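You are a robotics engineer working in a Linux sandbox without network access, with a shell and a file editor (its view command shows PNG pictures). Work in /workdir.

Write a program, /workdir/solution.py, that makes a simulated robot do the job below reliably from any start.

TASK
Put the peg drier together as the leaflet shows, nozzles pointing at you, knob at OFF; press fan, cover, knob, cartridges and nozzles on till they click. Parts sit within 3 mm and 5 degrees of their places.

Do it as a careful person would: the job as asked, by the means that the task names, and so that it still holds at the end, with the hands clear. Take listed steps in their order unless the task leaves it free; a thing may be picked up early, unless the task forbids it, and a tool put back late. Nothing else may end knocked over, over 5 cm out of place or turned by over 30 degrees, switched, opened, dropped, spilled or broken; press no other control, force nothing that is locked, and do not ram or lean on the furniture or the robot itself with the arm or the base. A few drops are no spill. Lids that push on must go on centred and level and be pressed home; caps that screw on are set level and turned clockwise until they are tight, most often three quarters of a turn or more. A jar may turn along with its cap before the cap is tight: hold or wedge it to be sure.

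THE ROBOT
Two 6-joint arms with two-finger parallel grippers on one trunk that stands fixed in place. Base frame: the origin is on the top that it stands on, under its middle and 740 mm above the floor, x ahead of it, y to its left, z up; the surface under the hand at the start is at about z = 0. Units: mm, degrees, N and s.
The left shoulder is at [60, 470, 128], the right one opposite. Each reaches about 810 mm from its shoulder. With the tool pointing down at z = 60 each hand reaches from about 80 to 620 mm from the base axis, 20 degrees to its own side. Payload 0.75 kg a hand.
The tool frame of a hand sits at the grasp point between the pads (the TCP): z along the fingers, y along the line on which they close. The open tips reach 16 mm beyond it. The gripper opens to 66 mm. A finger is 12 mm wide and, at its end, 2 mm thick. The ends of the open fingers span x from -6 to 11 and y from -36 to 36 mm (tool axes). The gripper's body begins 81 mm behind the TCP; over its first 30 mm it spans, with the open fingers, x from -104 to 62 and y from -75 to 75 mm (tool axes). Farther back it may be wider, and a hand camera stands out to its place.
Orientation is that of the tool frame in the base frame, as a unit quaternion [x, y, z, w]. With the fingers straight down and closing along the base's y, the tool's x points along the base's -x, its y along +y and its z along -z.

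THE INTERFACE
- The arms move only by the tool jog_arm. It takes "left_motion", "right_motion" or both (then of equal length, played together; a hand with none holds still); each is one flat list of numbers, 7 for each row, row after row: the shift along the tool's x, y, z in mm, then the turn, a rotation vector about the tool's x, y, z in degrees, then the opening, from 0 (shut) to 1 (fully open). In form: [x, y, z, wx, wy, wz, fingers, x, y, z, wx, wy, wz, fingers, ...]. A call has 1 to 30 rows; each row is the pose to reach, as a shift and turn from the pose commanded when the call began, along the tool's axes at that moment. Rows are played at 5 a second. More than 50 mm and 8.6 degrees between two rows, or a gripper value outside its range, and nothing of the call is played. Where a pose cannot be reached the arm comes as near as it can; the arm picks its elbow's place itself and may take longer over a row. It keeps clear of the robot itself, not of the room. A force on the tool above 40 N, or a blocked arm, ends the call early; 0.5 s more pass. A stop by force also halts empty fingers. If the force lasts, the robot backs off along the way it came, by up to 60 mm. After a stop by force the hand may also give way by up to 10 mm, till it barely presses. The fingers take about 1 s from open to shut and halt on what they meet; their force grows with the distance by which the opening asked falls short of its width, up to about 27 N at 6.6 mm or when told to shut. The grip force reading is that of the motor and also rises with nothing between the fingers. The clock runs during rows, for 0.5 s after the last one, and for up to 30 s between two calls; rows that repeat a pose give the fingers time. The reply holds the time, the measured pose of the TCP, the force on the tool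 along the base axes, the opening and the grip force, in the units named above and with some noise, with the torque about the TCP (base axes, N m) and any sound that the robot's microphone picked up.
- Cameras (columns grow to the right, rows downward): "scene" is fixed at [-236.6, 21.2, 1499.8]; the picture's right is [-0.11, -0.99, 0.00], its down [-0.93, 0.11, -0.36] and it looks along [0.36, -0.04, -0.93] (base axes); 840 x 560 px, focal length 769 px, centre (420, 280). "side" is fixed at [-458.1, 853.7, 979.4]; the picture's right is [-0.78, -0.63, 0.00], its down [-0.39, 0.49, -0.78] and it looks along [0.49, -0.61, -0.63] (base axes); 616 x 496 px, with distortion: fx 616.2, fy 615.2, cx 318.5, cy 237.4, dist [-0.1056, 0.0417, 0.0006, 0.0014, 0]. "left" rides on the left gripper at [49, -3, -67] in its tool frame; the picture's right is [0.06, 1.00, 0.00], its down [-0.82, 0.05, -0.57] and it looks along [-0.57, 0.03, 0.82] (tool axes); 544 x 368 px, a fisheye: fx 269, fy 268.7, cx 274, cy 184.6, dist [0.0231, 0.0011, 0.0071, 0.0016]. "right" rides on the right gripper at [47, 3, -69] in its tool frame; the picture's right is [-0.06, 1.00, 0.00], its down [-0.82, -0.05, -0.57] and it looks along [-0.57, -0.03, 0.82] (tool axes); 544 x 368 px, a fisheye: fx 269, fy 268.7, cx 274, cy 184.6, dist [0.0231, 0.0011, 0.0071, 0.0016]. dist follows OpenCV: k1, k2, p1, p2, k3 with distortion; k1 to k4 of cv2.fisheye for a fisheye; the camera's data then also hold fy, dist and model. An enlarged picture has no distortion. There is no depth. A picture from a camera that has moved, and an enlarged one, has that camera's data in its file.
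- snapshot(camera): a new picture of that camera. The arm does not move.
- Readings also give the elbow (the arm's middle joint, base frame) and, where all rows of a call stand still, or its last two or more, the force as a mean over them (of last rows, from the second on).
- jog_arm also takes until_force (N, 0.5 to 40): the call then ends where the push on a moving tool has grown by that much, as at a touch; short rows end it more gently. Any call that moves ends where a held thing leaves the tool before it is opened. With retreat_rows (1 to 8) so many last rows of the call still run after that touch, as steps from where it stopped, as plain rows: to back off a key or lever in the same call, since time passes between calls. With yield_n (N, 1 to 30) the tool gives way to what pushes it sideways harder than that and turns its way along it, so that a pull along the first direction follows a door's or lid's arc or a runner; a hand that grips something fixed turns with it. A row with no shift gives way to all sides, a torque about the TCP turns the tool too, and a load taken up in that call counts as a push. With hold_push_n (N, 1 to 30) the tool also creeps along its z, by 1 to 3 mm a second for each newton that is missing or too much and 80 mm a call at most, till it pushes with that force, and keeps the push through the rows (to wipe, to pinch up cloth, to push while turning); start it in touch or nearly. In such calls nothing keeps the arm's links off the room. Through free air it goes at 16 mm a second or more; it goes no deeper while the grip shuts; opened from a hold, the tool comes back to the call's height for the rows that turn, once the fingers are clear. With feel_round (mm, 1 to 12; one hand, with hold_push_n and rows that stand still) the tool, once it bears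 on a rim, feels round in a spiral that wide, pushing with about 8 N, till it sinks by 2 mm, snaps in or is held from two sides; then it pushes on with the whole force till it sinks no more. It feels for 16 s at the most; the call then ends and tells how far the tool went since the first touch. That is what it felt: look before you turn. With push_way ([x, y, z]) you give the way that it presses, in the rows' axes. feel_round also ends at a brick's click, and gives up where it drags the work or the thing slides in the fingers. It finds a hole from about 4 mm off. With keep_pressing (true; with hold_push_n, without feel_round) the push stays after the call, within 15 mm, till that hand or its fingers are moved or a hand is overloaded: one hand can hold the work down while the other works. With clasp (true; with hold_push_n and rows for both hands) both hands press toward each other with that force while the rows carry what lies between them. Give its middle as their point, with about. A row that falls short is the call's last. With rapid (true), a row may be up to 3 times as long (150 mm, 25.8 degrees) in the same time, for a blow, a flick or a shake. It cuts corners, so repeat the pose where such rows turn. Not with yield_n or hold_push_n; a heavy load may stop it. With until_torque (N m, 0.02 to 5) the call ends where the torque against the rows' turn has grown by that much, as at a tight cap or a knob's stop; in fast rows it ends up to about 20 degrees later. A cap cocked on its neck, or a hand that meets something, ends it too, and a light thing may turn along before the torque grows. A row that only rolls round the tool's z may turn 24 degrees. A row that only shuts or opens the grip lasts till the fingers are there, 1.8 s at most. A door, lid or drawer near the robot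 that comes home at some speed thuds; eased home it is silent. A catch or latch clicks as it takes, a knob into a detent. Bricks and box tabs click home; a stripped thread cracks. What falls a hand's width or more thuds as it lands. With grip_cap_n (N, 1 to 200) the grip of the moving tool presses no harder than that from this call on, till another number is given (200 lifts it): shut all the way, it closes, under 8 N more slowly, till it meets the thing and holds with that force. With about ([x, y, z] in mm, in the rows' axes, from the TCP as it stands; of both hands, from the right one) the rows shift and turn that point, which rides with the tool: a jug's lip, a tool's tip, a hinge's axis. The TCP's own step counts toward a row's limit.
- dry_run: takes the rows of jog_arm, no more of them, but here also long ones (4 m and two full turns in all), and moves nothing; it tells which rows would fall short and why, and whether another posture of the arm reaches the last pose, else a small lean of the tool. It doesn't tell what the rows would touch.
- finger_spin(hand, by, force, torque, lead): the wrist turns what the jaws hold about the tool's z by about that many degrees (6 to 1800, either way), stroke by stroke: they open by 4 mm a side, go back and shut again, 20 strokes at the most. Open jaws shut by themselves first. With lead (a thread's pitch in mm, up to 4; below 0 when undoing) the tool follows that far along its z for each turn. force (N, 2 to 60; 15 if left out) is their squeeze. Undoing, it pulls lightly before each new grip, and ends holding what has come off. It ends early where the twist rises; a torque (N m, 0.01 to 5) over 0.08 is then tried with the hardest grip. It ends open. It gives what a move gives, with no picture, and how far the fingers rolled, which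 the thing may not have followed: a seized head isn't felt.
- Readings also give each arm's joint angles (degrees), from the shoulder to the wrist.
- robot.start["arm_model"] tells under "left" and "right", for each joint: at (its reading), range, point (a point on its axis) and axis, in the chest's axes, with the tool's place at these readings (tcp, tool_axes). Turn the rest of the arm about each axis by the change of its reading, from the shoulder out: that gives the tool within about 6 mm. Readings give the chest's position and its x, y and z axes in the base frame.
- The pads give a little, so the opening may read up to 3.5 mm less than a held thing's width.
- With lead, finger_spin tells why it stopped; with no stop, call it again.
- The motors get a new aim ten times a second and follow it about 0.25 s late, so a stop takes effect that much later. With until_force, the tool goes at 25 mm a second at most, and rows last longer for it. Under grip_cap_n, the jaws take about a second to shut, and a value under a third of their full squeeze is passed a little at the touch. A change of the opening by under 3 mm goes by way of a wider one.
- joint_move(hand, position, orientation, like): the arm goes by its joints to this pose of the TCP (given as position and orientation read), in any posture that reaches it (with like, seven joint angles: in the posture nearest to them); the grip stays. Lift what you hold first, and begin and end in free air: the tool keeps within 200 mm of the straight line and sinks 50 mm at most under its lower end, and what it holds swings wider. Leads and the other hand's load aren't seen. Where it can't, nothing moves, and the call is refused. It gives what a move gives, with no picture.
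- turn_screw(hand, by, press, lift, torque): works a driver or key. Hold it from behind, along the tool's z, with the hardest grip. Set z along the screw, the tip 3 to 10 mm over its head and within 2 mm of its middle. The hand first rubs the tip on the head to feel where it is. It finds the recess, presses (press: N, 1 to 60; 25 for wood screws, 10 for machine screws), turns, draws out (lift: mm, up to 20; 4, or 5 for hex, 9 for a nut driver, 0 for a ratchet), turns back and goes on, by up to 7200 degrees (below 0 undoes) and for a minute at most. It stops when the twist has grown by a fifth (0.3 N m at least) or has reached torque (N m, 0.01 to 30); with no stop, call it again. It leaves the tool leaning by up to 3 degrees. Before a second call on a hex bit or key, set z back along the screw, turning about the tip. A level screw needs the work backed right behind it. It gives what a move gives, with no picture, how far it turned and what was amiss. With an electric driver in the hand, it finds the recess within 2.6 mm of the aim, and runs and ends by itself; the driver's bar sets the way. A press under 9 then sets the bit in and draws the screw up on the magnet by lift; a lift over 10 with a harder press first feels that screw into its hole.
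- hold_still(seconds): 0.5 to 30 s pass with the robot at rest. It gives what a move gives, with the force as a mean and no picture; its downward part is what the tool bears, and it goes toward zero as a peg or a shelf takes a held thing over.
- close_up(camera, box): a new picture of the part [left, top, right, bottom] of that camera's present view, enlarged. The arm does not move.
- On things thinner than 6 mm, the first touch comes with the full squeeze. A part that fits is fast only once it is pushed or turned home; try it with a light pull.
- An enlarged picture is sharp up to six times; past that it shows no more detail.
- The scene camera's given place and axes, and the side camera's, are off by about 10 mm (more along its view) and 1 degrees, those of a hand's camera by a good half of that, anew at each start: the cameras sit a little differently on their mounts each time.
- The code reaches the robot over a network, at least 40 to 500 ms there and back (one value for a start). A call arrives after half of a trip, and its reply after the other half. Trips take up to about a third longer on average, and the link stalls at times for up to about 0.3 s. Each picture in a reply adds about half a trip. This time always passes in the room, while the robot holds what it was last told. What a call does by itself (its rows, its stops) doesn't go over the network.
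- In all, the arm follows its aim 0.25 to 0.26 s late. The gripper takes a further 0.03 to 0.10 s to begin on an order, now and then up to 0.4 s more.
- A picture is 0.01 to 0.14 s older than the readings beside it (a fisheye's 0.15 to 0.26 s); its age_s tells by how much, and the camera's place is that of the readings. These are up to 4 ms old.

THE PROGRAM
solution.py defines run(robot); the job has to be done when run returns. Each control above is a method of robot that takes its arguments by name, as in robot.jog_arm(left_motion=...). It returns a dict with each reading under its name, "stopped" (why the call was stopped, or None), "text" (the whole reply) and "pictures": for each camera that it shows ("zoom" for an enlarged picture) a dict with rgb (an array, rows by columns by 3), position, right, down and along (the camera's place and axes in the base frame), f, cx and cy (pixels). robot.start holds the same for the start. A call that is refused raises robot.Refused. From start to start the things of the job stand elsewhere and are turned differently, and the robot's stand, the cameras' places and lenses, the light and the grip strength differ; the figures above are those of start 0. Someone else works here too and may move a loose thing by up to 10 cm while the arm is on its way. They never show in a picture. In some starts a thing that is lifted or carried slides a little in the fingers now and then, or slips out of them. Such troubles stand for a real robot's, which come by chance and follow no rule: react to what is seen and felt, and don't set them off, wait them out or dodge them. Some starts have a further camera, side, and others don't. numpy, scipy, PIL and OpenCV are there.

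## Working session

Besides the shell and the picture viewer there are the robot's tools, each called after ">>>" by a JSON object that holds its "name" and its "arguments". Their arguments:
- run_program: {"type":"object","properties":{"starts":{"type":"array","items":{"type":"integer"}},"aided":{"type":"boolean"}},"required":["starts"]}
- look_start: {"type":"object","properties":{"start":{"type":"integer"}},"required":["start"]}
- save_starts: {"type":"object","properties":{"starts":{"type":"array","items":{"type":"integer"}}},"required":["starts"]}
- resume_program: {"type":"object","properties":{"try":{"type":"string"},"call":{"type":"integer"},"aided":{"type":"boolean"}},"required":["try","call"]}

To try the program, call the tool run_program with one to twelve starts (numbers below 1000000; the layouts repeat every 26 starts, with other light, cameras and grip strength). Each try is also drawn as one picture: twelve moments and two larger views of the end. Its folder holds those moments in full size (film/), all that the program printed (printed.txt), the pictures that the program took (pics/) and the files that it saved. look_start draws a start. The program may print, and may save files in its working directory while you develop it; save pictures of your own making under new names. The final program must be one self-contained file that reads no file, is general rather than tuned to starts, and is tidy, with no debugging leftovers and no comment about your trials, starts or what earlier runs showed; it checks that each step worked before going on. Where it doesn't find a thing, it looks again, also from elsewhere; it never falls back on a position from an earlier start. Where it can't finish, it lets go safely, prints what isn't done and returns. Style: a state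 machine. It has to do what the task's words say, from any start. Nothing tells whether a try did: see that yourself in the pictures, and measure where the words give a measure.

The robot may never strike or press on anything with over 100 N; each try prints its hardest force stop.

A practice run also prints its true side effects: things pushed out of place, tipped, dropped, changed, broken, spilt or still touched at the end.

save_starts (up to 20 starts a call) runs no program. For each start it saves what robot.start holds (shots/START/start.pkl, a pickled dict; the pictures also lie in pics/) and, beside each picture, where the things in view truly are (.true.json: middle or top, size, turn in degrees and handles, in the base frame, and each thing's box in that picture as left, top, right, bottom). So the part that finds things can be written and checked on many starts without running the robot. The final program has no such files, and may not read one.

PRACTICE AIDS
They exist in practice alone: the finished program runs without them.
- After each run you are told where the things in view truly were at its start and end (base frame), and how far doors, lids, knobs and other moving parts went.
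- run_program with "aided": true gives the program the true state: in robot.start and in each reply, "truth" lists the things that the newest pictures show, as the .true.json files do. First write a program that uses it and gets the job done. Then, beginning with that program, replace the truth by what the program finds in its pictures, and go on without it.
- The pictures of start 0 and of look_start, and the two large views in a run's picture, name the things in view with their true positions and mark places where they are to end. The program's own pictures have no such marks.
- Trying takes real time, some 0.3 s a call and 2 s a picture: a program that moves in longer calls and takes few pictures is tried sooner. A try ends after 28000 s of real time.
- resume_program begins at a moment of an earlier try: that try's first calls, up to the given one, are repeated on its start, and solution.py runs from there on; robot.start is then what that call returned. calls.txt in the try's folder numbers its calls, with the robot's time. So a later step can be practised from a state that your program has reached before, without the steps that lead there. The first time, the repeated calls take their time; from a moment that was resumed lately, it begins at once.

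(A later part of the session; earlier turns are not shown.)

```bash
cd /workdir && cat src/a_geometry.py src/b_models.py
```

```text
"""Assembles the peg shoe drier with two soft arms, guided by the cameras.

The arms are first calibrated against the drier's base. Each part is then found by fitting its shape
to the edges in pictures, picked up, measured again in the hand, lined up with its seat, pressed home
and checked. Units are mm, degrees and N; a pose is a 4 x 4 matrix in the robot's base frame.
"""
import re
import time
from contextlib import suppress
from dataclasses import dataclass, replace
from enum import Enum, auto
from itertools import product

import cv2
import numpy as np
from scipy.optimize import least_squares
from scipy.sparse.csgraph import dijkstra
from scipy.spatial import ConvexHull
from scipy.spatial.transform import Rotation


# ---------------------------------------------------------------- poses and convex bodies

X, Y, Z = 0, 1, 2
inv = np.linalg.inv


def norm(vectors):
    return np.linalg.norm(vectors, axis=-1)


def unit(vectors):
    return vectors / (norm(vectors)[..., None] + 1e-12)


def wrap(degrees, period=360):
    return (degrees + period / 2) % period - period / 2


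def shift(x=0.0, y=0.0, z=0.0):
    pose = np.tile(np.eye(4), np.broadcast(x, y, z).shape + (1, 1))
    pose[..., X, 3], pose[..., Y, 3], pose[..., Z, 3] = x, y, z
    return pose


def turn(axis, degrees):
    angle = np.radians(degrees)
    pose = np.tile(np.eye(4), np.shape(angle) + (1, 1))
    i, j = (axis + 1) % 3, (axis + 2) % 3
    pose[..., i, i] = pose[..., j, j] = np.cos(angle)
    pose[..., j, i], pose[..., i, j] = np.sin(angle), -np.sin(angle)
    return pose


def pose_of(motion):
    """The pose for a shift and a rotation vector, given as six numbers."""
    motion = np.asarray(motion, float)
    pose = shift(*motion.T[:3])
    pose[..., :3, :3] = Rotation.from_rotvec(motion[..., 3:], degrees=True).as_matrix()
    return pose


def motion_of(pose):
    spin = Rotation.from_matrix(pose[..., :3, :3]).as_rotvec(degrees=True)
    return np.concatenate([pose[..., :3, 3], spin], -1)


def carry(pose, points):
    return np.asarray(points) @ np.swapaxes(pose[..., :3, :3], -1, -2) + pose[..., None, :3, 3]


def place_of(pose):
    return pose[..., :3, 3]


def yaw_of(pose):
    return np.degrees(np.arctan2(pose[..., Y, X], pose[..., X, X]))


def tilt_of(pose):
    return np.degrees(np.arccos(np.clip(pose[..., Z, Z], -1, 1)))


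def level(pose, height):
    """The pose set upright at the given height."""
    return shift(pose[X, 3], pose[Y, 3], height) @ turn(Z, yaw_of(pose))


class Solid:
    """A convex body, kept as its corners and its bounding planes."""

    def __init__(self, corners, planes=None):
        self.corners = np.asarray(corners, float)
        if planes is None:
            planes = np.unique(ConvexHull(self.corners).equations.round(4), axis=0)
        self.planes = planes
        self.low, self.high = self.corners.min(0), self.corners.max(0)

    def at(self, pose):
        return Solid(carry(pose, self.corners), self.planes @ inv(pose))

    def grown(self, margin):
        middle = self.corners.mean(0)
        return Solid(self.corners + margin * np.sign(self.corners - middle), self.planes - [0, 0, 0, margin])

    def heights(self, points):
        """How far the points lie outside each of the planes."""
        return points @ self.planes[:, :3].T + self.planes[:, 3]

    def hides(self, eye, points, margin):
        """Which points lie behind this body, grown by the margin, as seen from the eye."""
        start, end = self.heights(eye) - margin, self.heights(points) - margin
        crossing = start / (start - end + 1e-12)
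        enter = np.where(start > 0, np.where(end < 0, crossing, np.inf), 0).max(1)
        leave = np.where((start <= 0) & (end > 0), crossing, 1).min(1)
        return enter < leave

    def beads(self):
        """Balls (x, y, z, radius) that fill the body's bounding box."""
        radius = (self.high - self.low).min() / 2
        counts = np.ceil((self.high - self.low - 2 * radius) / (1.3 * radius) + 0.8).astype(int)
        rows = [np.linspace(a + radius, b - radius, n) for a, b, n in zip(self.low, self.high, counts)]
        return np.array([(*centre, 1.25 * radius) for centre in product(*rows)])


def block(xs, ys, zs):
    return Solid(list(product(xs, ys, zs)))


def ring(radius, height=0.0, count=36):
    angle = (np.arange(count) + 0.3) * 2 * np.pi / count
    return np.stack([radius * np.cos(angle), radius * np.sin(angle), np.full(count, float(height))], 1)


def lathe(*profile):
    """The round body through the given (radius, height) pairs."""
    return Solid(np.vstack([ring(radius, height) for radius, height in profile]))


def clearance(centres, radii, solids, limit):
    """The least gap between each set of balls (..., n, 3) and the solids, up to the limit."""
    points = centres.reshape(-1, 3)
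    radii = np.broadcast_to(radii, centres.shape[:-1]).ravel()
    gaps = np.full(len(points), float(limit))
    reach = limit + radii.max()
    low, high = points.min(0) - reach, points.max(0) + reach
    for solid in solids:
        if (solid.high > low).all() and (solid.low < high).all():
            beyond = np.maximum(solid.low - points, points - solid.high)
            beyond = np.maximum(np.maximum(beyond[:, X], beyond[:, Y]), beyond[:, Z])
            near = np.flatnonzero(beyond - radii < gaps)
            distance = np.maximum(solid.heights(points[near]).max(1), beyond[near])
            gaps[near] = np.minimum(gaps[near], distance - radii[near])
    return gaps.reshape(centres.shape[:-1]).min(-1)


# ---------------------------------------------------------------- shapes of the parts

def mark(points, across, sight=(-1.0, 1.0)):
    """Edge points on an upward face: place, way from strong to weak, face normal and range of sight."""
    count = len(points)
    return np.hstack([points, across, np.tile([0, 0, 1.0], (count, 1)), np.tile(sight, (count, 1))])


def circle(x, y, z, radius, outward=1, sight=(-1.0, 1.0)):
    ways = ring(1.0, count=int(np.clip(2.5 * radius, 20, 44)))
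    return mark([x, y, z] + radius * ways, outward * ways, sight)


def rectangle(x, y, z, half_x, half_y, outward=1, sight=(-1.0, 1.0), spacing=2.5):
    points, ways = [], []
    for side, (depth, length) in enumerate([(half_x, half_y), (half_y, half_x)] * 2):
        pose = shift(x, y, z) @ turn(Z, 90 * side)
        along = np.linspace(-0.85, 0.85, max(2, int(2 * length / spacing))) * length
        points += [carry(pose, [(depth, a, 0) for a in along])]
        ways += [outward * pose[:3, X]] * len(along)
    return mark(np.vstack(points), np.array(ways), sight)


def posed(pose, marks):
    spin = pose[:3, :3].T
    return np.hstack([carry(pose, marks[:, :3]), marks[:, 3:6] @ spin, marks[:, 6:9] @ spin, marks[:, 9:]])


class Model:
    """A thing's shape, with its origin under its middle: convex bodies, and edges that show on them.

    `shade` names the picture channel in which the outline shows; `marks` maps channels to further edges.
    `period` is the turn after which it looks the same (0 if round). `lies` gives the ways it can lie on its
    side and `propped` the ways it may lean on something, each as a spin about its own axis and a tilt.
    """

    def __init__(self, name, shade, solids, period=360, lies=(), propped=(), **marks):
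        self.name, self.shade, self.solids, self.period = name, shade, solids, period
        self.marks = {channel: np.vstack(edges) for channel, edges in marks.items()}
        self.corners = np.vstack([solid.corners for solid in solids])
        low, high = self.corners.min(0), self.corners.max(0)
        self.middle, self.height, self.radius = (low + high) / 2, high[Z], norm(high - low) / 2
        self.beads = np.vstack([solid.beads() for solid in solids])
        self.rests = [self.resting(turn(Y, tilt) @ turn(Z, spin)) for spin, tilt in [(0, 0), *lies, *propped]]
        self.lies = self.rests[1:1 + len(lies)]

    def resting(self, pose, floor=0.0, place=(0, 0)):
        """The pose moved so that the thing touches the floor with its middle over the place."""
        x, y = place - carry(pose, [self.middle])[0, :2]
        return shift(x, y, floor - carry(pose, self.corners)[:, Z].min()) @ pose


def rounded_block(half_x, half_y, height, edge):
    cuts = [(a, b, c) for a, b, c in product((0, edge), repeat=3) if a + b + c == 2 * edge]
    return Solid([(i * (half_x - a), j * (half_y - b), height / 2 + k * (height / 2 - c))
                  for a, b, c in cuts for i, j, k in product((-1, 1), repeat=3)])


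def nozzle_model():
    """A cup that tapers along a curve to a mouth, which looks along -y."""
    ahead, heights, leans, radii = np.array([(0, 28, 0, 16.3), (0.9, 37.4, 11, 16.1), (3.6, 46.1, 23, 15.8),
                                             (8, 54, 34, 15.2), (13.9, 61.3, 43, 14.4), (21.4, 68.3, 50, 13.3),
                                             (30.2, 75.2, 54, 12)]).T
    poses = shift(0, -ahead, heights) @ turn(X, leans)
    rings = [carry(pose, ring(radius, count=24)) for pose, radius in zip(poses, radii)]
    solids = [lathe((16.9, 0), (16.9, 28.5))] + [Solid(np.vstack(pair)) for pair in zip(rings, rings[1:])]
    return Model("nozzle", "orange", solids, lies=[(11, 90), (169, 90), (270, 105)],
                 bright=[posed(poses[-1], circle(0, 0, -0.1, 8.95, -1))])


DECK = 62.0
SOCKETS = [(-120, 50), (-120, -50), (120, 50), (120, -50)]
BAYS = [(-58.1, -4.5), (58.1, -4.5)]
WELL, PIN = (0, 45), (0, -52)
LABELS = np.array([(-30.5, -52, 0), (30.5, -52, 0), (0, -82.5, 0), (0, -21, 0)])


def base_model():
    """The base, with its origin on the deck and its front toward -y."""
    far, near = (0.2, 1), (-1, -0.25)
    solids = [block((-160, 160), (-95, 95), (-DECK, 0)), lathe((3, 0), (3, 10)).at(shift(*PIN))]
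    edges = [rectangle(0, 0, 0, 160, 95, -1, (0.02, 1), 6), circle(*WELL, 0, 26.2, -1, far)]
    for x, y in SOCKETS:
        solids += [lathe((16.5, 0), (16.5, 7)).at(shift(x, y))]
        edges += [circle(x, y, 7, 16.5, 1, far), circle(x, y, 7, 13.3, -1, (-0.3, 1)), circle(x, y, 0, 16.5, -1, near)]
    for x, y in BAYS:
        solids += [block((x - 12, x + 12), (y - 18.5, y + 18.5), (0, 14))]
        edges += [rectangle(x, y, 14, 12, 18.5, 1, far, 4), rectangle(x, y, 14, 9.5, 15.5, -1, far, 4),
                  rectangle(x, y, 0, 12, 18.5, -1, near, 4)]
    return Model("base", None, solids, bright=edges)


def leaflet_model():
    """The leaflet on its wedge, with its origin under its lower edge."""
    face = shift(z=1) @ turn(X, 60)
    wedge = Solid([(x, y, z) for x in (-212, 212) for y, z in ((0, 0), (152, 265), (190, 265), (190, 0))])
    cells = np.array([(x, 184.5, 0) for x in range(-95, 200, 8)])
    prints = [rectangle(101, 45.5, 0, 57.5, 34.3, -1, spacing=5), mark(cells, np.tile([0, 1, 0], (len(cells), 1)))]
    return Model("leaflet", None, [wedge], any=[posed(face, rectangle(0, 152, 0, 211.5, 152, spacing=12))],
                 bright=[posed(face, marks) for marks in prints])


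def rack_model():
    places = (-90, -30, 30, 90)
    solids = [block((-120, 120), (-70, 73), (0, 8)), block((-120, 120), (13, 73), (8, 32))]
    solids += [lathe((11.5, 8), (11.5, 24)).at(shift(x, -40)) for x in places]
    return Model("rack", "wood", solids, bright=[circle(x, 43, 32, 14, -1) for x in places])


TABLE = Model("table", None, [block((-400, 400), (-600, 600), (-40, 0))],
              bright=[rectangle(0, 0, 0, 400, 600, spacing=12)])
LEAFLET, RACK, BASE = leaflet_model(), rack_model(), base_model()
COLLAR = Model("collar", None, [lathe((16.5, 0), (16.5, 7))], 0, teal=[circle(0, 0, 7, 16.5, -1, (0.15, 1))],
               bright=[circle(0, 0, 7, 13.3, -1, (-0.3, 1))])
FAN = Model("fan", "red", [lathe((21, 0), (21, 2.4)), lathe((6.9, 2.4), (6.9, 31), (6.2, 32))], 0, [(0, 116)])
FILTER = Model("filter", "any", [lathe((25.5, 0), (25.5, 26))], 0, [(0, 90)],
               bright=[circle(0, 0, 26, 10.8), circle(0, 0, 26, 25.5, -1)])
COVER = Model("cover", "teal", [lathe((29.55, 0), (29.55, 23.7), (28.6, 24.6))], 0, [(0, 90)],
              bright=[circle(0, 0, 25, r + 1.15 * way, -way) for r in (6.9, 11.9, 16.9, 21.9) for way in (-1, 1)])
CARTRIDGE = Model("cartridge", "green", [rounded_block(9.05, 15.05, 40, 0.6)], 180, [(0, 90), (90, 90)],
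                  bright=[posed(turn(Z, side) @ turn(X, 90), rectangle(0, z, 9, 10.5, 1.05, -1, (-0.7, 0.7)))
                          for side in (90, 270) for z in (21.3, 25.7, 30.0, 34.4)])
KNOB = Model("knob", "orange", [lathe((16.25, 0), (16.4, 16), (15.6, 19), (14.2, 20))], 360, [(0, 90)],
             orange=[rectangle(0, 8.3, 20, 1.65, 6.3, -1, spacing=0.8)])
TRAY = Model("tray", "teal", [block((-29, 29), (-85, 85), (0, 16))], 180,
             teal=[circle(0, y, 2, 17.5, -1) for y in (-50, 50)])
TUBE = Model("tube", "any", [lathe((12, 0), (13, 1.5), (13, 27)), lathe((21, 27), (21, 30)),
                             lathe((15.05, 30), (15.05, 145)), lathe((13.05, 145), (13.05, 160.2), (11, 162.5))],
             0, [(0, 93)], [(0, 65), (0, 115)], bright=[circle(0, 0, 163, 9.4, -1)])
NOZZLE = nozzle_model()


@dataclass(eq=False)
class Thing:
    model: Model
    pose: np.ndarray
    examined: bool = False

    def solids(self):
        return [solid.at(self.pose) for solid in self.model.solids]

    @property
    def middle(self):
        return carry(self.pose, [self.model.middle])[0]

    @property
    def upright(self):
        return tilt_of(self.pose) < 10

    @property
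    def corners(self):
        return carry(self.pose, self.model.corners)


def solids_of(things):
    return [solid for thing in things for solid in thing.solids()]


@dataclass(eq=False)
class Seat:
    """A part's place on the base; `entry` is how far above it the part first meets something."""
    model: Model
    pose: np.ndarray
    entry: float
    clicks: bool
    filled: bool = False

    @property
    def slack(self):
        """The height up to which a part that goes no deeper counts as home."""
        return min(self.entry / 2, 8)


def leaflet_steps():
    """The seats in the leaflet's order, grouped into steps within which the order is free."""
    return [[Seat(FAN, shift(*WELL, -20), 12.5, True)],
            [Seat(FILTER, shift(*WELL, -7), 6, False)],
            [Seat(COVER, shift(*WELL), 19, True)],
            [Seat(CARTRIDGE, shift(*bay), 14, True) for bay in BAYS],
            [Seat(KNOB, shift(*PIN), 10, True)],
            [Seat(TRAY, shift(x), 7, False) for x in (-120, 120)],
            [Seat(TUBE, shift(*socket, -20), 27, False) for socket in SOCKETS],
            [Seat(NOZZLE, shift(*socket, 125), 18, True) for socket in SOCKETS]]
```

```bash
cd /workdir && cat src/c_vision.py
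```

```text
# ---------------------------------------------------------------- fitting shapes to pictures

HUES = {"orange": (0.86, 0.51), "red": (1.0, 0.04), "green": (-0.7, 0.71), "teal": (-0.99, -0.1),
        "wood": (0.61, 0.79)}


def camera_pose(picture):
    axes = np.stack([picture["right"], picture["down"], picture["along"]], 1)
    pose = shift(*picture["position"])
    pose[:3, :3] = Rotation.from_matrix(axes).as_matrix()
    return pose


def white_of(picture):
    """The colour of the bright grey surfaces, which fill most of any wide picture."""
    pixels = picture["rgb"][::4, ::4].reshape(-1, 3).astype(np.float32)
    grey = pixels.mean(1)
    return np.median(pixels[(grey >= np.percentile(grey, 60)) & (grey <= np.percentile(grey, 90))], 0)


def sample(image, pixels):
    x, y = pixels.astype(np.float32).transpose(2, 0, 1)
    return cv2.remap(image, x, y, cv2.INTER_LINEAR, borderMode=cv2.BORDER_CONSTANT)


class View:
    """An undistorted picture, the pose of its camera, and the bodies that may block its sight."""

    def __init__(self, rgb, f, centre, pose, screens=()):
        self.rgb, self.f, self.centre, self.pose, self.screens = rgb, f, centre, pose, list(screens)
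        self.size, self.channels = np.array(rgb.shape[1::-1]), {}
        self.known = cv2.erode(np.uint8(rgb[..., 0] > 0), np.ones((7, 7)), borderValue=0)

    @classmethod
    def of(cls, picture, pose, white):
        rgb = picture["rgb"].astype(np.float32) / white
        rgb = (cv2.GaussianBlur(rgb, (0, 0), 0.8) + 1e-3) * picture.get("known", 1)
        return cls(rgb, picture["f"], np.array([picture["cx"], picture["cy"]]) - 0.5, pose)

    def part(self, pixels, border, shrink=1.0):
        """The part of the view that holds the pixels, made smaller by a factor."""
        low, high = np.floor(pixels.min(0) - border), np.ceil(pixels.max(0) + border)
        rgb = cv2.warpAffine(self.rgb, np.column_stack([np.eye(2), -low]), (high - low).astype(int),
                             flags=cv2.INTER_NEAREST)
        rgb = cv2.resize(rgb, None, fx=shrink, fy=shrink, interpolation=cv2.INTER_AREA)
        return View(rgb, self.f * shrink, (self.centre - low + 0.5) * shrink - 0.5, self.pose, self.screens)

    @property
    def eye(self):
        return place_of(self.pose)

    def depths(self, points):
        return np.maximum((points - self.eye) @ self.pose[:3, Z], 1.0)

    def pixels(self, points):
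        return (points - self.eye) @ self.pose[:3, :2] * (self.f / self.depths(points))[..., None] + self.centre

    def shows(self, points):
        return sample(self.known, self.pixels(points)[None])[0] > 0

    def scale_at(self, point):
        """The size of a pixel there."""
        return self.depths(point) / self.f

    def point_at(self, pixel, height):
        """Where the line of sight through a pixel reaches the given height."""
        ray = self.pose[:3, :3] @ np.append((pixel - self.centre) / self.f, 1)
        return self.eye + ray * (height - self.eye[Z]) / min(ray[Z], -1e-3)

    def channel(self, name):
        """How strongly each pixel shows one of the hues, or else its brightness."""
        if name not in self.channels:
            red, green, blue = cv2.split(self.rgb)
            grey = (red + green + blue) / 3
            if name in HUES:
                u, v = HUES[name]
                along, across = (red - green) * u + (green - blue) * v, (red - green) * v - (green - blue) * u
                self.channels[name] = np.clip((along - 2 * np.abs(across)) / (grey + 0.1), 0, 0.7)
            else:
                self.channels[name] = np.log(grey + 0.15)
        return self.channels[name]

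    def silhouette(self, solids, border=0):
        """The pixels that the solids cover, and those within a border."""
        cover = np.zeros(self.size[::-1], np.uint8)
        for solid in solids:
            if self.depths(solid.corners).min() > 1:
                hull = cv2.convexHull(np.int32(self.pixels(solid.corners).clip(-1e5, 1e5) * 16))
                cv2.fillConvexPoly(cover, hull, 1, shift=4)
        return cv2.dilate(cover, np.ones((2 * int(border) + 1,) * 2)) > 0

    def hidden(self, points, solids, margin):
        """Which of the points lie behind any of the solids."""
        near = points + unit(self.eye - points) * (1 + 2 * max(margin, 0))
        low, high = np.minimum(points.min(0), self.eye) - margin, np.maximum(points.max(0), self.eye) + margin
        hidden = np.zeros(len(points), bool)
        for solid in solids:
            if (solid.high > low).all() and (solid.low < high).all():
                size = norm(solid.high - solid.low) / 2 + 2 * abs(margin)
                close = norm(np.cross((solid.high + solid.low) / 2 - self.eye, unit(near - self.eye))) < size
                hidden[close] |= solid.hides(self.eye, near[close], margin)
        return hidden


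def outline(view, model, pose):
    """Evenly spaced points on a thing's outline, and the outline's normals there."""
    cover = np.zeros(view.size[::-1], np.uint8)
    spacing = norm(np.ptp(view.pixels(carry(pose, model.corners)).clip(0, view.size), axis=0)) / 70 + 0.5
    points, tangents = [], []
    for solid in model.solids:
        corners = carry(pose, solid.corners)
        pixels = view.pixels(corners).clip(-1e4, 1e4)
        order = cv2.convexHull(pixels.astype(np.float32), returnPoints=False)[:, 0]
        cv2.fillConvexPoly(cover, (pixels[order] * 16).astype(np.int32), 1, shift=4)
        order = np.append(order, order[0])
        corners = corners[order]
        sides = np.diff(corners, axis=0)
        ends = np.append(0, norm(np.diff(pixels[order], axis=0)).cumsum())
        stations = np.arange(0.5, ends[-1], max(spacing, ends[-1] / 400))
        index = np.searchsorted(ends, stations) - 1
        points += [corners[index] + sides[index] * ((stations - ends[index]) / np.diff(ends)[index])[:, None]]
        tangents += [sides[index]]
    points = np.vstack(points)
    normals = unit(np.cross(np.vstack(tangents), points - view.eye))
    outside = view.pixels(points) + 2 * unit(normals @ view.pose[:3, :2])
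    free = sample(cover, outside[None])[0] == 0
    return points[free], normals[free]


def edges_of(view, model, pose, screened=True):
    """Yields the edges that should show, for each channel, as points and normals from strong to weak."""
    sets = [(model.shade, *outline(view, model, pose))] if model.shade else []
    for channel, marks in model.marks.items():
        points, across, facing, sight = np.hsplit(posed(pose, marks), [3, 6, 9])
        back = unit(view.eye - points)
        lean = (back * across).sum(1)
        seen = ((back * facing).sum(1) > 0.25) & (lean >= sight[:, 0]) & (lean <= sight[:, 1])
        sets += [(channel, points[seen], unit(np.cross(np.cross(facing, across), back))[seen])]
    for channel, points, normals in sets:
        seen = view.shows(points) if screened and len(points) else np.ones(len(points), bool)
        if screened and seen.any():
            seen[seen] = ~view.hidden(points[seen], view.screens, 1.5)
        if seen.any():
            yield channel, points[seen], normals[seen]


def match_edges(view, model, pose, reach):
    """For each edge point: place, normal, offset to the edge in the picture, its strength and mm per pixel."""
    matches = [np.zeros((0, 9))]
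    for channel, points, normals in edges_of(view, model, pose):
        ways = normals @ view.pose[:3, :2]
        scales = view.scale_at(points) * norm(ways)
        span = int(np.clip(reach / np.median(scales), 3, 60))
        steps = np.arange(-span - 2, span + 3)
        pixels = view.pixels(points)[:, None] + unit(ways)[:, None] * steps[:, None]
        profile = sample(view.channel(channel), pixels.clip(0, view.size - 1))
        drop = profile[:, :-2] - profile[:, 2:]
        if channel == "any":
            drop = np.abs(drop)
        before, peak, after = drop[:, :-2], drop[:, 1:-1], drop[:, 2:]
        steps = steps[2:-2]
        merit = np.sqrt(peak.clip(0)) * np.exp(-0.5 * (steps / (0.7 * span)) ** 2) * (peak >= before) * (peak >= after)
        best = np.arange(len(points)), merit.argmax(1)
        bend = np.minimum(before[best] - 2 * peak[best] + after[best], -1e-6)
        offsets = (steps[best[1]] + (0.5 * (before[best] - after[best]) / bend).clip(-0.5, 0.5)) * scales
        strength = (peak[best] / (0.08 if channel in HUES else 0.05) - 0.25).clip(0, 1) * (merit[best] > 0)
        matches += [np.column_stack([points, normals, offsets, strength, scales])]
    return np.vstack(matches)


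def converge(views, model, pivot, local, spread, reach, motion):
    """Matches edges and corrects the pose in turn, within an ever shorter reach."""
    prior, pose, agreement = np.diag(1 / spread ** 2), pivot @ pose_of(motion) @ local, 0.0
    for width in [*np.geomspace(reach, 1.0, 2 + int(np.log2(reach) * 1.5)), 1.0]:
        matches = np.vstack([match_edges(view, model, pose, width) for view in views])
        if len(matches) < 12:
            return pose, 0.0
        points, normals, (offsets, strength, scales) = matches[:, :3], matches[:, 3:6], matches[:, 6:].T
        normals = normals @ pivot[:3, :3]
        slopes = np.hstack([normals, np.radians(np.cross(carry(inv(pivot), points) - motion[:3], normals))])
        noise = np.hypot(0.15, 0.4 * scales)
        trust = strength / noise ** 2 * min(1.0, 40 * len(views) / len(matches))
        step = np.zeros(6)
        for slack in (1.0, 0.5, 0.3, 0.2):
            weights = trust / (1 + ((slopes @ step - offsets) / np.maximum(slack * width, 1.5 * noise)) ** 2) ** 2
            step = np.linalg.solve(slopes.T * weights @ slopes + prior, slopes.T @ (weights * offsets) - prior @ motion)
        motion = motion + step
        pose = pivot @ pose_of(motion) @ local
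        agreement = np.mean(strength * (np.abs(slopes @ step - offsets) < np.hypot(0.5, scales)))
    return pose, agreement


def best_of(fits):
    return max(fits, key=lambda entry: entry[1])


def fit(views, model, pose, spread, reach, pivot=None, tries=5):
    """Moves a pose till the model's edges lie on those in the views; gives it, and the share that do.

    `spread` tells how far the pose may be off along and about the axes of `pivot`, which is upright and in
    the thing's middle if left out. Edges are first sought within `reach`, from up to `tries` first guesses.
    """
    if pivot is None:
        pivot = shift(*carry(pose, [model.middle])[0])
    spread, best = np.asarray(spread, float), (pose, 0.0)
    scatter = np.minimum(spread, [reach] * 3 + [np.degrees(reach / model.radius)] * 3)
    guesses = np.vstack([np.zeros(6), np.random.default_rng(0).normal(size=(tries - 1, 6)) * scatter * 0.7])
    for guess in guesses:
        best = best_of([best, converge(views, model, pivot, inv(pivot) @ pose, spread, reach, guess)])
        if best[1] > 0.93:
            break
    return best


def doubled(ways):
    """Directions in a picture with their angles doubled, so that opposite ones become the same."""
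    x, y = ways[..., X], ways[..., Y]
    return np.stack([x * x - y * y, 2 * x * y], -1) / (np.hypot(x, y)[..., None] + 1e-6)


def search(view, model, poses, radius, blanks=()):
    """Slides each pose over the table, up to `radius`, to where it fits best; gives them best first.

    Edges that lie on any of the solids in `blanks` do not count.
    """
    middles = carry(poses, [model.middle])[:, 0]
    scale = view.scale_at(middles[0])
    shrink = min(1.0, scale / np.clip(model.radius / 40, 0.8, 2.5))
    span = int(radius / scale * shrink) + 1
    corners = view.pixels(carry(poses, model.corners[::1 + len(model.corners) // 60])).reshape(-1, 2)
    small = view.part(corners.clip(-view.size / 2, 1.5 * view.size), (span + 4) / shrink, shrink)
    counted, fields, ranked = small.known & ~small.silhouette(blanks, 2), {}, []
    for pose, middle in zip(poses, middles):
        scores, count = np.zeros((2 * span + 1,) * 2), 0
        for channel, points, normals in edges_of(small, model, pose, screened=False):
            if channel not in fields:
                slope = np.dstack(np.gradient(cv2.GaussianBlur(small.channel(channel), (0, 0), 0.8))[::-1])
                fall = -slope * (counted / (norm(slope) + 0.025))[..., None]
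                fields[channel] = np.float32(doubled(fall) if channel == "any" else fall)
            stencil = np.zeros((*(small.size[::-1] - 2 * span), 2), np.float32)
            ways = unit(normals @ view.pose[:3, :2])
            x, y = (small.pixels(points).round() - span).clip(0, small.size - 2 * span - 1).astype(int).T
            np.add.at(stencil, (y, x), doubled(ways) if channel == "any" else ways)
            scores, count = scores + cv2.matchTemplate(fields[channel], stencil, cv2.TM_CCORR), count + len(points)
        _, best, _, slide = cv2.minMaxLoc(scores)
        moved = small.point_at(small.pixels(middle) + slide - span, middle[Z])
        ranked += [(best / (count + 20), shift(*(moved - middle)) @ pose)]
    return [pose for _, pose in sorted(ranked, key=lambda entry: -entry[0])]
```

```bash
cd /workdir && cat src/d_arm.py
```

```text
# ---------------------------------------------------------------- the arms

SHOULDERS = {"left": (60, 470, 128), "right": (60, -470, 128)}
ELBOW, FOREARM, HAND = (59.55, 0, 300), 300.0, 199.8
LOWEST = np.array([-110, -70, 20, -150, 10, -168.0])
HIGHEST = np.array([110, 66, 160, 150, 120, 168.0])
STOWED = np.array([0, -12, 38, 0, 30, 0.0])
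FRICTION = np.array([0.11, 0.05, 0.1, 0.14, 0.19, 0.12])
FRICTION_PER_LOAD = np.array([0, 0.72, 0.5, 0, 0.3, 0])
LEAST_REVERSAL = np.array([0.06, 0.3, 0.3, 0.25, 0.25, 0.2])
STIFFNESS = np.array([1100, 6900, 5900, 1200, 1300, 1000.0])
FULL_OPENING = 66.0
PAD = 10.0

FINGER = np.array([[16, -2, 8, 0, 2], [-42, -24, 24, 5, 27], [-56, -29, 27, 7, 27], [-74, -21, 18, 7, 27.0]])
UPPER_ARM = [block((-25, 25), (-25, 25), (130, 315))]
LOWER_ARM = [block((-45, 45), (-48, 48), (-30, 100)), block((-28, 28), (-28, 28), (90, 180)),
             block((-45, 45), (-48, 48), (170, 330))]
GRIPPER = [block((-22, 28), (-76, 76), (-105, -72)), block((-40, 14), (-24, 24), (-135, -85)),
           block((-118, -62), (-23, 23), (-138, -93)), block((-65, -40), (-15, 15), (-135, -110)),
           block((38, 64), (-16, 16), (-98, -72)), block((-35, 35), (-40, 40), (-220, -135))]
LINK_BEADS = [np.vstack([solid.beads() for solid in link]) + [0, 0, 0, 4] for link in (UPPER_ARM, LOWER_ARM, GRIPPER)]


def finger_points(opening, way):
    """Points on the surface of one finger; FINGER holds its sections as z, x from, x to, y from, y to."""
    heights = np.array([16, 10, 2, -8, -19, -30, -42, -56, -74])
    sections = np.array([np.interp(-heights, -FINGER[:, 0], column) for column in FINGER.T]).T
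    return np.array([(x, way * (opening / 2 + y), z) for z, x0, x1, y0, y1 in sections
                     for x in (x0, (x0 + x1) / 2, x1) for y in (y0, y1)])


def hand_beads(opening):
    points = np.vstack([finger_points(opening, way) for way in (-1, 1)])
    return np.vstack([LINK_BEADS[2], np.column_stack([points, np.zeros(len(points))])])


def links(foot, joints):
    """The poses of upper arm, forearm and tool."""
    waist, shoulder, elbow, roll, pitch, spin = np.moveaxis(joints, -1, 0)
    upper = foot @ turn(Z, waist) @ turn(Y, shoulder)
    lower = upper @ shift(*ELBOW) @ turn(Y, elbow)
    return upper, lower, lower @ shift(z=FOREARM) @ turn(Z, roll) @ turn(Y, pitch) @ turn(Z, spin) @ shift(z=HAND)


def solve(foot, tool):
    """The joint angles for tool poses; not a number where the arm is too short."""
    tool = inv(foot) @ tool
    x, y, z = np.moveaxis(place_of(tool) - HAND * tool[..., :3, Z], -1, 0)
    upper, crook, out = norm(np.array(ELBOW)), np.arctan2(ELBOW[X], ELBOW[Z]), np.hypot(x, y)
    cosine = (out ** 2 + z ** 2 - upper ** 2 - FOREARM ** 2) / (2 * upper * FOREARM)
    bend = np.arccos(np.where(np.abs(cosine) <= 1, cosine, np.nan))
    lean = np.arctan2(out, z) - np.arctan2(FOREARM * np.sin(bend), upper + FOREARM * np.cos(bend))
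    waist, shoulder, elbow = np.degrees([np.arctan2(y, x), lean - crook, bend + crook])
    wrist = turn(Y, -shoulder - elbow) @ turn(Z, -waist) @ tool
    roll, spin = np.arctan2(wrist[..., Y, Z], wrist[..., X, Z]), np.arctan2(wrist[..., Z, Y], -wrist[..., Z, X])
    return np.stack([waist, shoulder, elbow, np.degrees(roll), tilt_of(wrist), np.degrees(spin)], -1)


def slack(joints):
    """How far the joints are from a limit, or the wrist from the waist's axis; negative if not allowed."""
    wrist_out = np.sin(np.radians(joints[..., 1] + 11)) + np.sin(np.radians(joints[..., 1] + joints[..., 2]))
    room = np.minimum(np.minimum(joints - LOWEST, HIGHEST - joints).min(-1), 100 * (wrist_out - 0.3))
    return np.nan_to_num(room, nan=-99.0)


def sag_of(joints):
    """How far gravity pulls each joint past its command."""
    shoulder, elbow, roll, pitch = np.radians(joints[1:5])
    upper, lower = np.sin(shoulder + 0.2), np.sin(shoulder + elbow)
    hand = lower * np.cos(pitch) + np.cos(shoulder + elbow) * np.sin(pitch) * np.cos(roll)
    return np.array([0, 0.655 * upper + 0.635 * lower + 0.05 * hand, 0.52 * lower + 0.06 * hand, 0, 0.25 * hand, 0])


def sweep(turns):
    """About how far any point of the arm moves at the most when the joints turn by these angles."""
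    return np.radians(np.abs(turns)) @ [500, 500, 400, 180, 200, 100]


def between(start, end, spacing):
    return np.linspace(start, end, 2 + int(sweep(end - start) / spacing))


class Setback(Exception):
    """A step did not work; the job looks again and plans anew."""


class Arm:
    """One arm with its gripper and camera.

    `reading`, `aim` and commands are in the robot's own terms; `joints` and `tool` are corrected by the
    calibration, which is `foot`, `offsets` and `mount`.
    """

    def __init__(self, robot, side):
        self.robot, self.side = robot, side
        self.nominal = self.foot = shift(*SHOULDERS[side])
        self.offsets, self.mount = np.zeros(6), np.eye(4)
        self.held, self.grasp, self.grip = None, None, 1.0
        self.ways, self.bias, self.clicked = np.zeros(6), np.zeros(6), False
        self.note(robot.start)
        self.aim = self.reading
        self.lens = robot.start["pictures"][side]
        self.white, self.bracket = white_of(self.lens), inv(self.reading) @ camera_pose(self.lens)

    def note(self, reply):
        self.reading = shift(*reply[f"{self.side}_position"])
        self.reading[:3, :3] = Rotation.from_quat(reply[f"{self.side}_orientation"]).as_matrix()
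        self.opening, self.angles = reply[f"{self.side}_opening"], reply[f"{self.side}_joint angles"]
        for sound in re.findall(r"\b(snap|click|pop)\b", reply["text"]):
            self.clicked = sound != "pop"

    def solve(self, tool):
        return solve(self.foot, tool)

    def tool_at(self, joints):
        return links(self.foot, joints)[2]

    @property
    def joints(self):
        return solve(self.nominal, self.reading) + self.offsets

    @property
    def command(self):
        return solve(self.nominal, self.aim) + self.offsets

    @property
    def tool(self):
        return self.tool_at(self.joints)

    @property
    def camera(self):
        """The camera's pose in the tool frame."""
        return self.bracket @ self.mount

    @property
    def carried(self):
        """The held part, where it is now."""
        return Thing(self.held.model, self.tool @ self.grasp)

    def slopes(self, point):
        """How a point of the tool moves with each joint, in mm a degree."""
        places = carry(self.tool_at(self.joints + 0.01 * np.eye(7, 6)), [point])[:, 0]
        return (places[:6] - places[6]).T / 0.01

    def fingers(self):
        return [Solid(finger_points(self.opening, way)).at(self.tool) for way in (-1, 1)]

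    def solids(self, joints=None):
        poses = links(self.foot, self.joints if joints is None else joints)
        fingers = [Solid(finger_points(self.opening, way)) for way in (-1, 1)]
        return [solid.at(pose) for link, pose in zip((UPPER_ARM, LOWER_ARM, GRIPPER + fingers), poses) for solid in link]

    def gaps(self, joints, solids, opening=None, load=None, limit=30):
        """The room round the arm in each of the postures, with the beads of a load given in the tool frame."""
        hand = hand_beads(self.opening if opening is None else opening)
        beads = [*LINK_BEADS[:2], hand if load is None else np.vstack([hand, load])]
        centres = np.concatenate([carry(pose, b[:, :3]) for pose, b in zip(links(self.foot, joints), beads)], -2)
        return clearance(centres, np.concatenate([b[:, 3] for b in beads]), solids, limit)

    def load(self):
        if self.held is None:
            return None
        beads = self.held.model.beads
        return np.column_stack([carry(self.grasp, beads[:, :3]), beads[:, 3]])

    def pixels(self, points):
        """Where the hand's camera shows points that are given in the tool frame."""
        local = carry(inv(self.camera), points)
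        angles = np.arctan2(norm(local[:, :2]), local[:, Z])[:, None]
        return unit(local[:, :2]) * angles * self.lens["f"] + [self.lens["cx"], self.lens["cy"]]

    def sees(self, points, solids):
        """Which points the hand's camera sees past the solids; both are given in the tool frame."""
        pixels, size = self.pixels(points), np.array(self.lens["rgb"].shape[1::-1])
        hidden = np.any([solid.hides(place_of(self.camera), points, 2) for solid in solids], 0)
        return ((pixels > 15) & (pixels < size - 15)).all(1) & ~hidden

    def look(self, points):
        """An enlarged picture that holds the given points, taken once the arm has come to rest."""
        time.sleep(0.5)
        picture = close_up(self.robot, self.side, self.pixels(carry(inv(self.tool), points)))
        self.reading = camera_pose(picture) @ inv(self.bracket)
        view = View.of(picture, self.tool @ self.camera, self.white)
        view.screens = self.fingers()
        return view

    def rows(self, commands):
        """The rows of a call that commands these postures."""
        poses = links(self.nominal, np.asarray(commands) - self.offsets)[2]
        return poses, np.column_stack([motion_of(inv(self.aim) @ poses), np.full(len(poses), self.grip)])

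    def jog(self, commands):
        jog_together({self: commands})

    def take_aim(self):
        """Makes sure of the commanded pose, which the readings do not tell."""
        turned = Rotation.from_matrix(self.aim[:3, :3]).as_quat().tolist()
        with suppress(self.robot.Refused):
            self.note(self.robot.joint_move(hand=self.side, position=place_of(self.aim).tolist(), orientation=turned,
                                            like=self.angles))
            self.bias = np.zeros(6)

    def command_for(self, joints, ways, torques=0.0):
        """The command that takes the joints to a posture along these ways, against gravity, friction and torques."""
        load = torques / STIFFNESS - sag_of(joints)
        return joints + self.bias + load + ways * (FRICTION + FRICTION_PER_LOAD * np.abs(load))

    def learn(self, before):
        """Corrects the commands' bias by what the joints did in a move through free air."""
        surplus = self.command - self.command_for(self.joints, self.ways)
        telling = ((self.joints - before) * self.ways > 0.2) | (surplus * self.ways > 0)
        self.bias += 0.7 * telling * surplus.clip(-0.7, 0.7)

    def play(self, commands):
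        """Plays commanded postures, adding rows where a step is too long for one."""
        rows = [self.command]
        for end in commands:
            tools = self.tool_at(np.linspace(rows[-1], end, 11))
            steps = 10 * motion_of(inv(tools[:-1]) @ tools[1:])
            count = 1 + int(max(norm(steps[:, :3]).max() / 47, norm(steps[:, 3:]).max() / 8.2))
            rows += list(np.linspace(rows[-1], end, count + 1)[1:])
        rows = np.array(rows[1:])
        while len(rows):
            count = np.sum(np.maximum.accumulate(norm(self.rows(rows[:30])[1][:, 3:6])) < 165)
            self.jog(rows[:count])
            rows = rows[count:]

    def follow(self, path):
        """Takes the joints through the postures in free air."""
        commands, before = [], self.joints
        for last, joints in zip([before, *path], path):
            self.ways = np.where(np.abs(joints - last) > 0.1, np.sign(joints - last), self.ways)
            commands += [self.command_for(joints, self.ways)]
        self.play(commands)
        self.learn(before)
        if np.abs(path[-1] - self.joints).max() > 5:
            raise Setback(f"the {self.side} arm did not get where it was sent")

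    def line(self, goal, step=15.0):
        """Moves the tool straight to the goal, by `step` mm a row."""
        start = self.tool
        motion = motion_of(inv(start) @ goal)
        count = 1 + int(max(norm(motion[:3]), 4 * norm(motion[3:])) / step)
        path = self.solve(start @ pose_of(motion * np.linspace(0, 1, count + 1)[1:, None]))
        if slack(path).min() < -4:
            raise Setback(f"the {self.side} arm cannot follow a line")
        self.follow(path)

    def reachable(self, tool):
        """The posture for a pose of the tool that is close by."""
        joints = self.solve(tool)
        if not np.abs(joints - self.joints).max() < 45:
            raise Setback(f"the {self.side} arm cannot reach its aim")
        return joints

    def glide(self, command, point, step):
        """Changes the command evenly, by `step` mm a row at a point of the tool."""
        count = 1 + int(norm(self.slopes(point) @ (command - self.command)) / step)
        self.play(np.linspace(self.command, command, count + 1)[1:])

    def ease(self, goal, point):
        """A short move in free air that puts a point of the tool in its place, sparing the joints small reversals."""
        joints, slopes = self.joints, self.slopes(point)
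        steps = self.reachable(goal) - joints
        idle = np.abs(steps) < np.where(np.sign(steps) == self.ways, 0.03, LEAST_REVERSAL)
        missing, free = slopes @ (steps * idle), slopes * ~idle
        steps = steps * ~idle + np.linalg.solve(free.T @ free + np.eye(6), free.T @ missing)
        self.ways = np.where(idle, self.ways, np.sign(steps))
        self.glide(np.where(idle, self.command, self.command_for(joints + steps, self.ways)), point, 6)
        self.learn(joints)

    def miss(self, goal, point):
        """How far a point of the tool is from where it would be at the goal."""
        return (carry(self.tool, [point]) - carry(goal, [point]))[0]

    def home_in(self, goal, point, way, tolerance):
        """Nears the goal along the way in ever shorter steps, till a point of the tool is on the line to it."""
        for distance in (11, 7, 5, 3.5, 2.5):
            self.ease(shift(*-distance * way) @ goal, point)
            if distance <= 7 and norm(np.cross(self.miss(goal, point), way)) < tolerance:
                break

    def lower(self, depth):
        """Shifts the command straight down."""
        self.glide(self.reachable(shift(z=-depth) @ self.tool_at(self.command)), np.zeros(3), 2.5)

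    def press(self, goal, point, force):
        """Commands what it takes to bear straight down at a point of the tool, with the tool at the goal."""
        torques = -force * np.degrees(self.slopes(point)[Z])
        loaded = np.abs(torques) > 30 * abs(force)
        self.ways = np.where(loaded, np.sign(torques), self.ways)
        self.glide(self.command_for(self.reachable(goal), loaded * self.ways, torques), point, 3)

    def relax(self):
        """Takes back any push, leaving the tool where it is."""
        self.play([self.command_for(self.joints, 0)])

    def route(self, goal, solids):
        """The shortest way to a posture, over a few in between; it may be narrow only near its ends."""
        start, load = self.joints, self.load()
        ends = np.array([start, goal])
        end_gaps = self.gaps(ends, solids, load=load) - 2
        lifts = [end - [0, lift, 0, 0, 0, 0] for end in (start, goal) for lift in (8, 18, 35)]
        random = np.random.default_rng(0)
        for count, widening in ((0, 0.15), (40, 0.15), (120, 0.07), (120, 0)):
            mixes = start + random.uniform(size=(count, 6)) * (goal - start)
            mixes += random.normal(size=(count, 6)) * [15, 15, 20, 15, 20, 15] - [0, 15, 10, 0, 0, 0]
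            stops = np.vstack([lifts, mixes])
            stops = np.vstack([start, goal, stops[(self.gaps(stops, solids, load=load) > 10) & (slack(stops) > 0)]])
            lengths, checked = norm((stops[:, None] - stops) * [1, 1, 1, 0.5, 0.5, 0.3]) + 10, set()
            for _ in range(150):
                total, before = dijkstra(lengths, indices=0, return_predecessors=True)
                if np.isinf(total[1]):
                    break
                order = [1]
                while order[0] != 0:
                    order.insert(0, before[order[0]])
                for a, b in set(zip(order, order[1:])) - checked:
                    way = between(stops[a], stops[b], 20)
                    need = (end_gaps + widening * sweep(way[:, None] - ends)).min(1).clip(None, 22)
                    if (self.gaps(way, solids, load=load) < need).any():
                        lengths[a, b] = lengths[b, a] = 0
                        break
                    checked.add((a, b))
                else:
                    return stops[order]
        raise Setback(f"no clear way for the {self.side} arm")

    def travel(self, goal, solids):
        """Moves to a posture by a clear way, starting and stopping gently."""
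        if slack(goal) < -4:
            raise Setback(f"the {self.side} arm cannot reach its aim")
        stops = self.route(goal, solids)
        dense = np.vstack([between(a, b, 8) for a, b in zip(stops, stops[1:])])
        poses = self.tool_at(dense)
        steps = motion_of(inv(poses[:-1]) @ poses[1:])
        paces = np.maximum(norm(steps[:, :3]) / 36, norm(steps[:, 3:]) / 7)
        clock = np.append(0, np.maximum(paces, np.abs(np.diff(dense, axis=0)).max(1) / 9).cumsum())
        count = int(clock[-1]) + 3
        speeds = np.minimum(1, np.minimum(np.arange(1, count + 1), np.arange(count, 0, -1)) / 3)
        times = speeds.cumsum() / speeds.sum() * clock[-1]
        self.bias = np.zeros(6)
        self.follow(np.array([np.interp(times, clock, column) for column in dense.T]).T)
        if np.abs(self.bias).max() > 0.45:
            self.take_aim()

    def back_off(self, solids):
        """Draws the hand out of a tight place, straight up or along the fingers."""
        options = np.array([shift(z=50) @ self.tool] + ([] if self.held else [self.tool @ shift(z=-50)]))
        options = options[slack(self.solve(options)) > -4]
        if len(options) and self.gaps(self.joints[None], solids, load=self.load())[0] < 12:
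            self.line(options[self.gaps(self.solve(options), solids, load=self.load()).argmax()], 8)

        self.grip = float(np.clip(opening / FULL_OPENING, 0, 1))
        self.jog([self.command] * 2)


def jog_together(commands):
    """Plays commanded postures for one arm, or as many for each of both, in one call."""
    plans = {arm: arm.rows(postures) for arm, postures in commands.items()}
    motions = {f"{arm.side}_motion": rows.ravel().round(3).tolist() for arm, (_, rows) in plans.items()}
    reply = next(iter(plans)).robot.jog_arm(**motions)
    for arm, (poses, _) in plans.items():
        arm.note(reply)
        arm.aim, arm.bias = (arm.reading, np.zeros(6)) if reply["stopped"] else (poses[-1], arm.bias)
    if reply["stopped"]:
        raise Setback(reply["stopped"])
    if "out of reach" in reply["text"]:
        raise Setback("a pose was out of reach")


def close_up(robot, camera, pixels):
    """An enlarged picture of the part of a camera's view that holds the given pixels."""
    size = np.array(robot.start["pictures"][camera]["rgb"].shape[1::-1])
    low, high = pixels.min(0).clip(0, size - 60), pixels.max(0).clip(60, size)
    spare = np.maximum(60 - (high - low), 0) / 2
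    box = np.append(low - spare, high + spare).round().astype(int).tolist()
    return robot.close_up(camera=camera, box=box)["pictures"]["zoom"]


def scene_view(robot, scale=0.8):
    """Enlarged pictures of the table from the scene camera, joined into one that looks straight down."""
    wide = robot.start["pictures"]["scene"]
    camera = View.of(wide, camera_pose(wide), white_of(wide))
    space = block((-130, 780), (-680, 640), (0, 170)).corners
    ground = np.array([camera.eye + (corner - camera.eye) * camera.eye[Z] / (camera.eye - corner)[Z] for corner in space])
    left, far, size = ground[:, Y].max(), ground[:, X].max(), (np.ptp(ground, axis=0)[[Y, X]] / scale).astype(int)
    grid = np.mgrid[:size[1], :size[0]].astype(np.float32) * scale
    spots = camera.pixels(np.dstack([far - grid[0], left - grid[1], 0 * grid[0]]))
    pixels = camera.pixels(space).clip(0, camera.size)
    zoom = np.clip(camera.depths(np.array([300, 0, 0])) / camera.f / scale, 1.5, 3.5)
    counts = np.ceil(np.ptp(pixels, axis=0) / camera.size * zoom - 0.2).astype(int)
    cuts = [np.linspace(low, high, count + 1) for low, high, count in zip(pixels.min(0), pixels.max(0), counts)]
    rgb = sample(wide["rgb"], spots) * 0
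    for (x0, x1), (y0, y1) in product(*(zip(cut, cut[1:]) for cut in cuts)):
        inside = cv2.inRange(spots, (x0 - 0.5, y0 - 0.5), (x1 - 0.5, y1 - 0.5)) > 0
        if inside.mean() > 0.002:
            tile = close_up(robot, "scene", np.array([(x0 - 3, y0 - 3), (x1 + 3, y1 + 3)]))
            within = (spots[inside] - camera.centre) * tile["f"] / camera.f + [tile["cx"] - 0.5, tile["cy"] - 0.5]
            full = np.zeros_like(spots)
            full[inside] = within
            rgb[inside] = sample(tile["rgb"], full)[inside]
    picture = {"rgb": rgb, "known": rgb.any(2, keepdims=True), "f": camera.eye[Z] / scale,
               "cx": (left - camera.eye[Y]) / scale + 0.5, "cy": (far - camera.eye[X]) / scale + 0.5}
    return View.of(picture, shift(*camera.eye) @ turn(Z, -90) @ turn(X, 180), white_of(wide))
```

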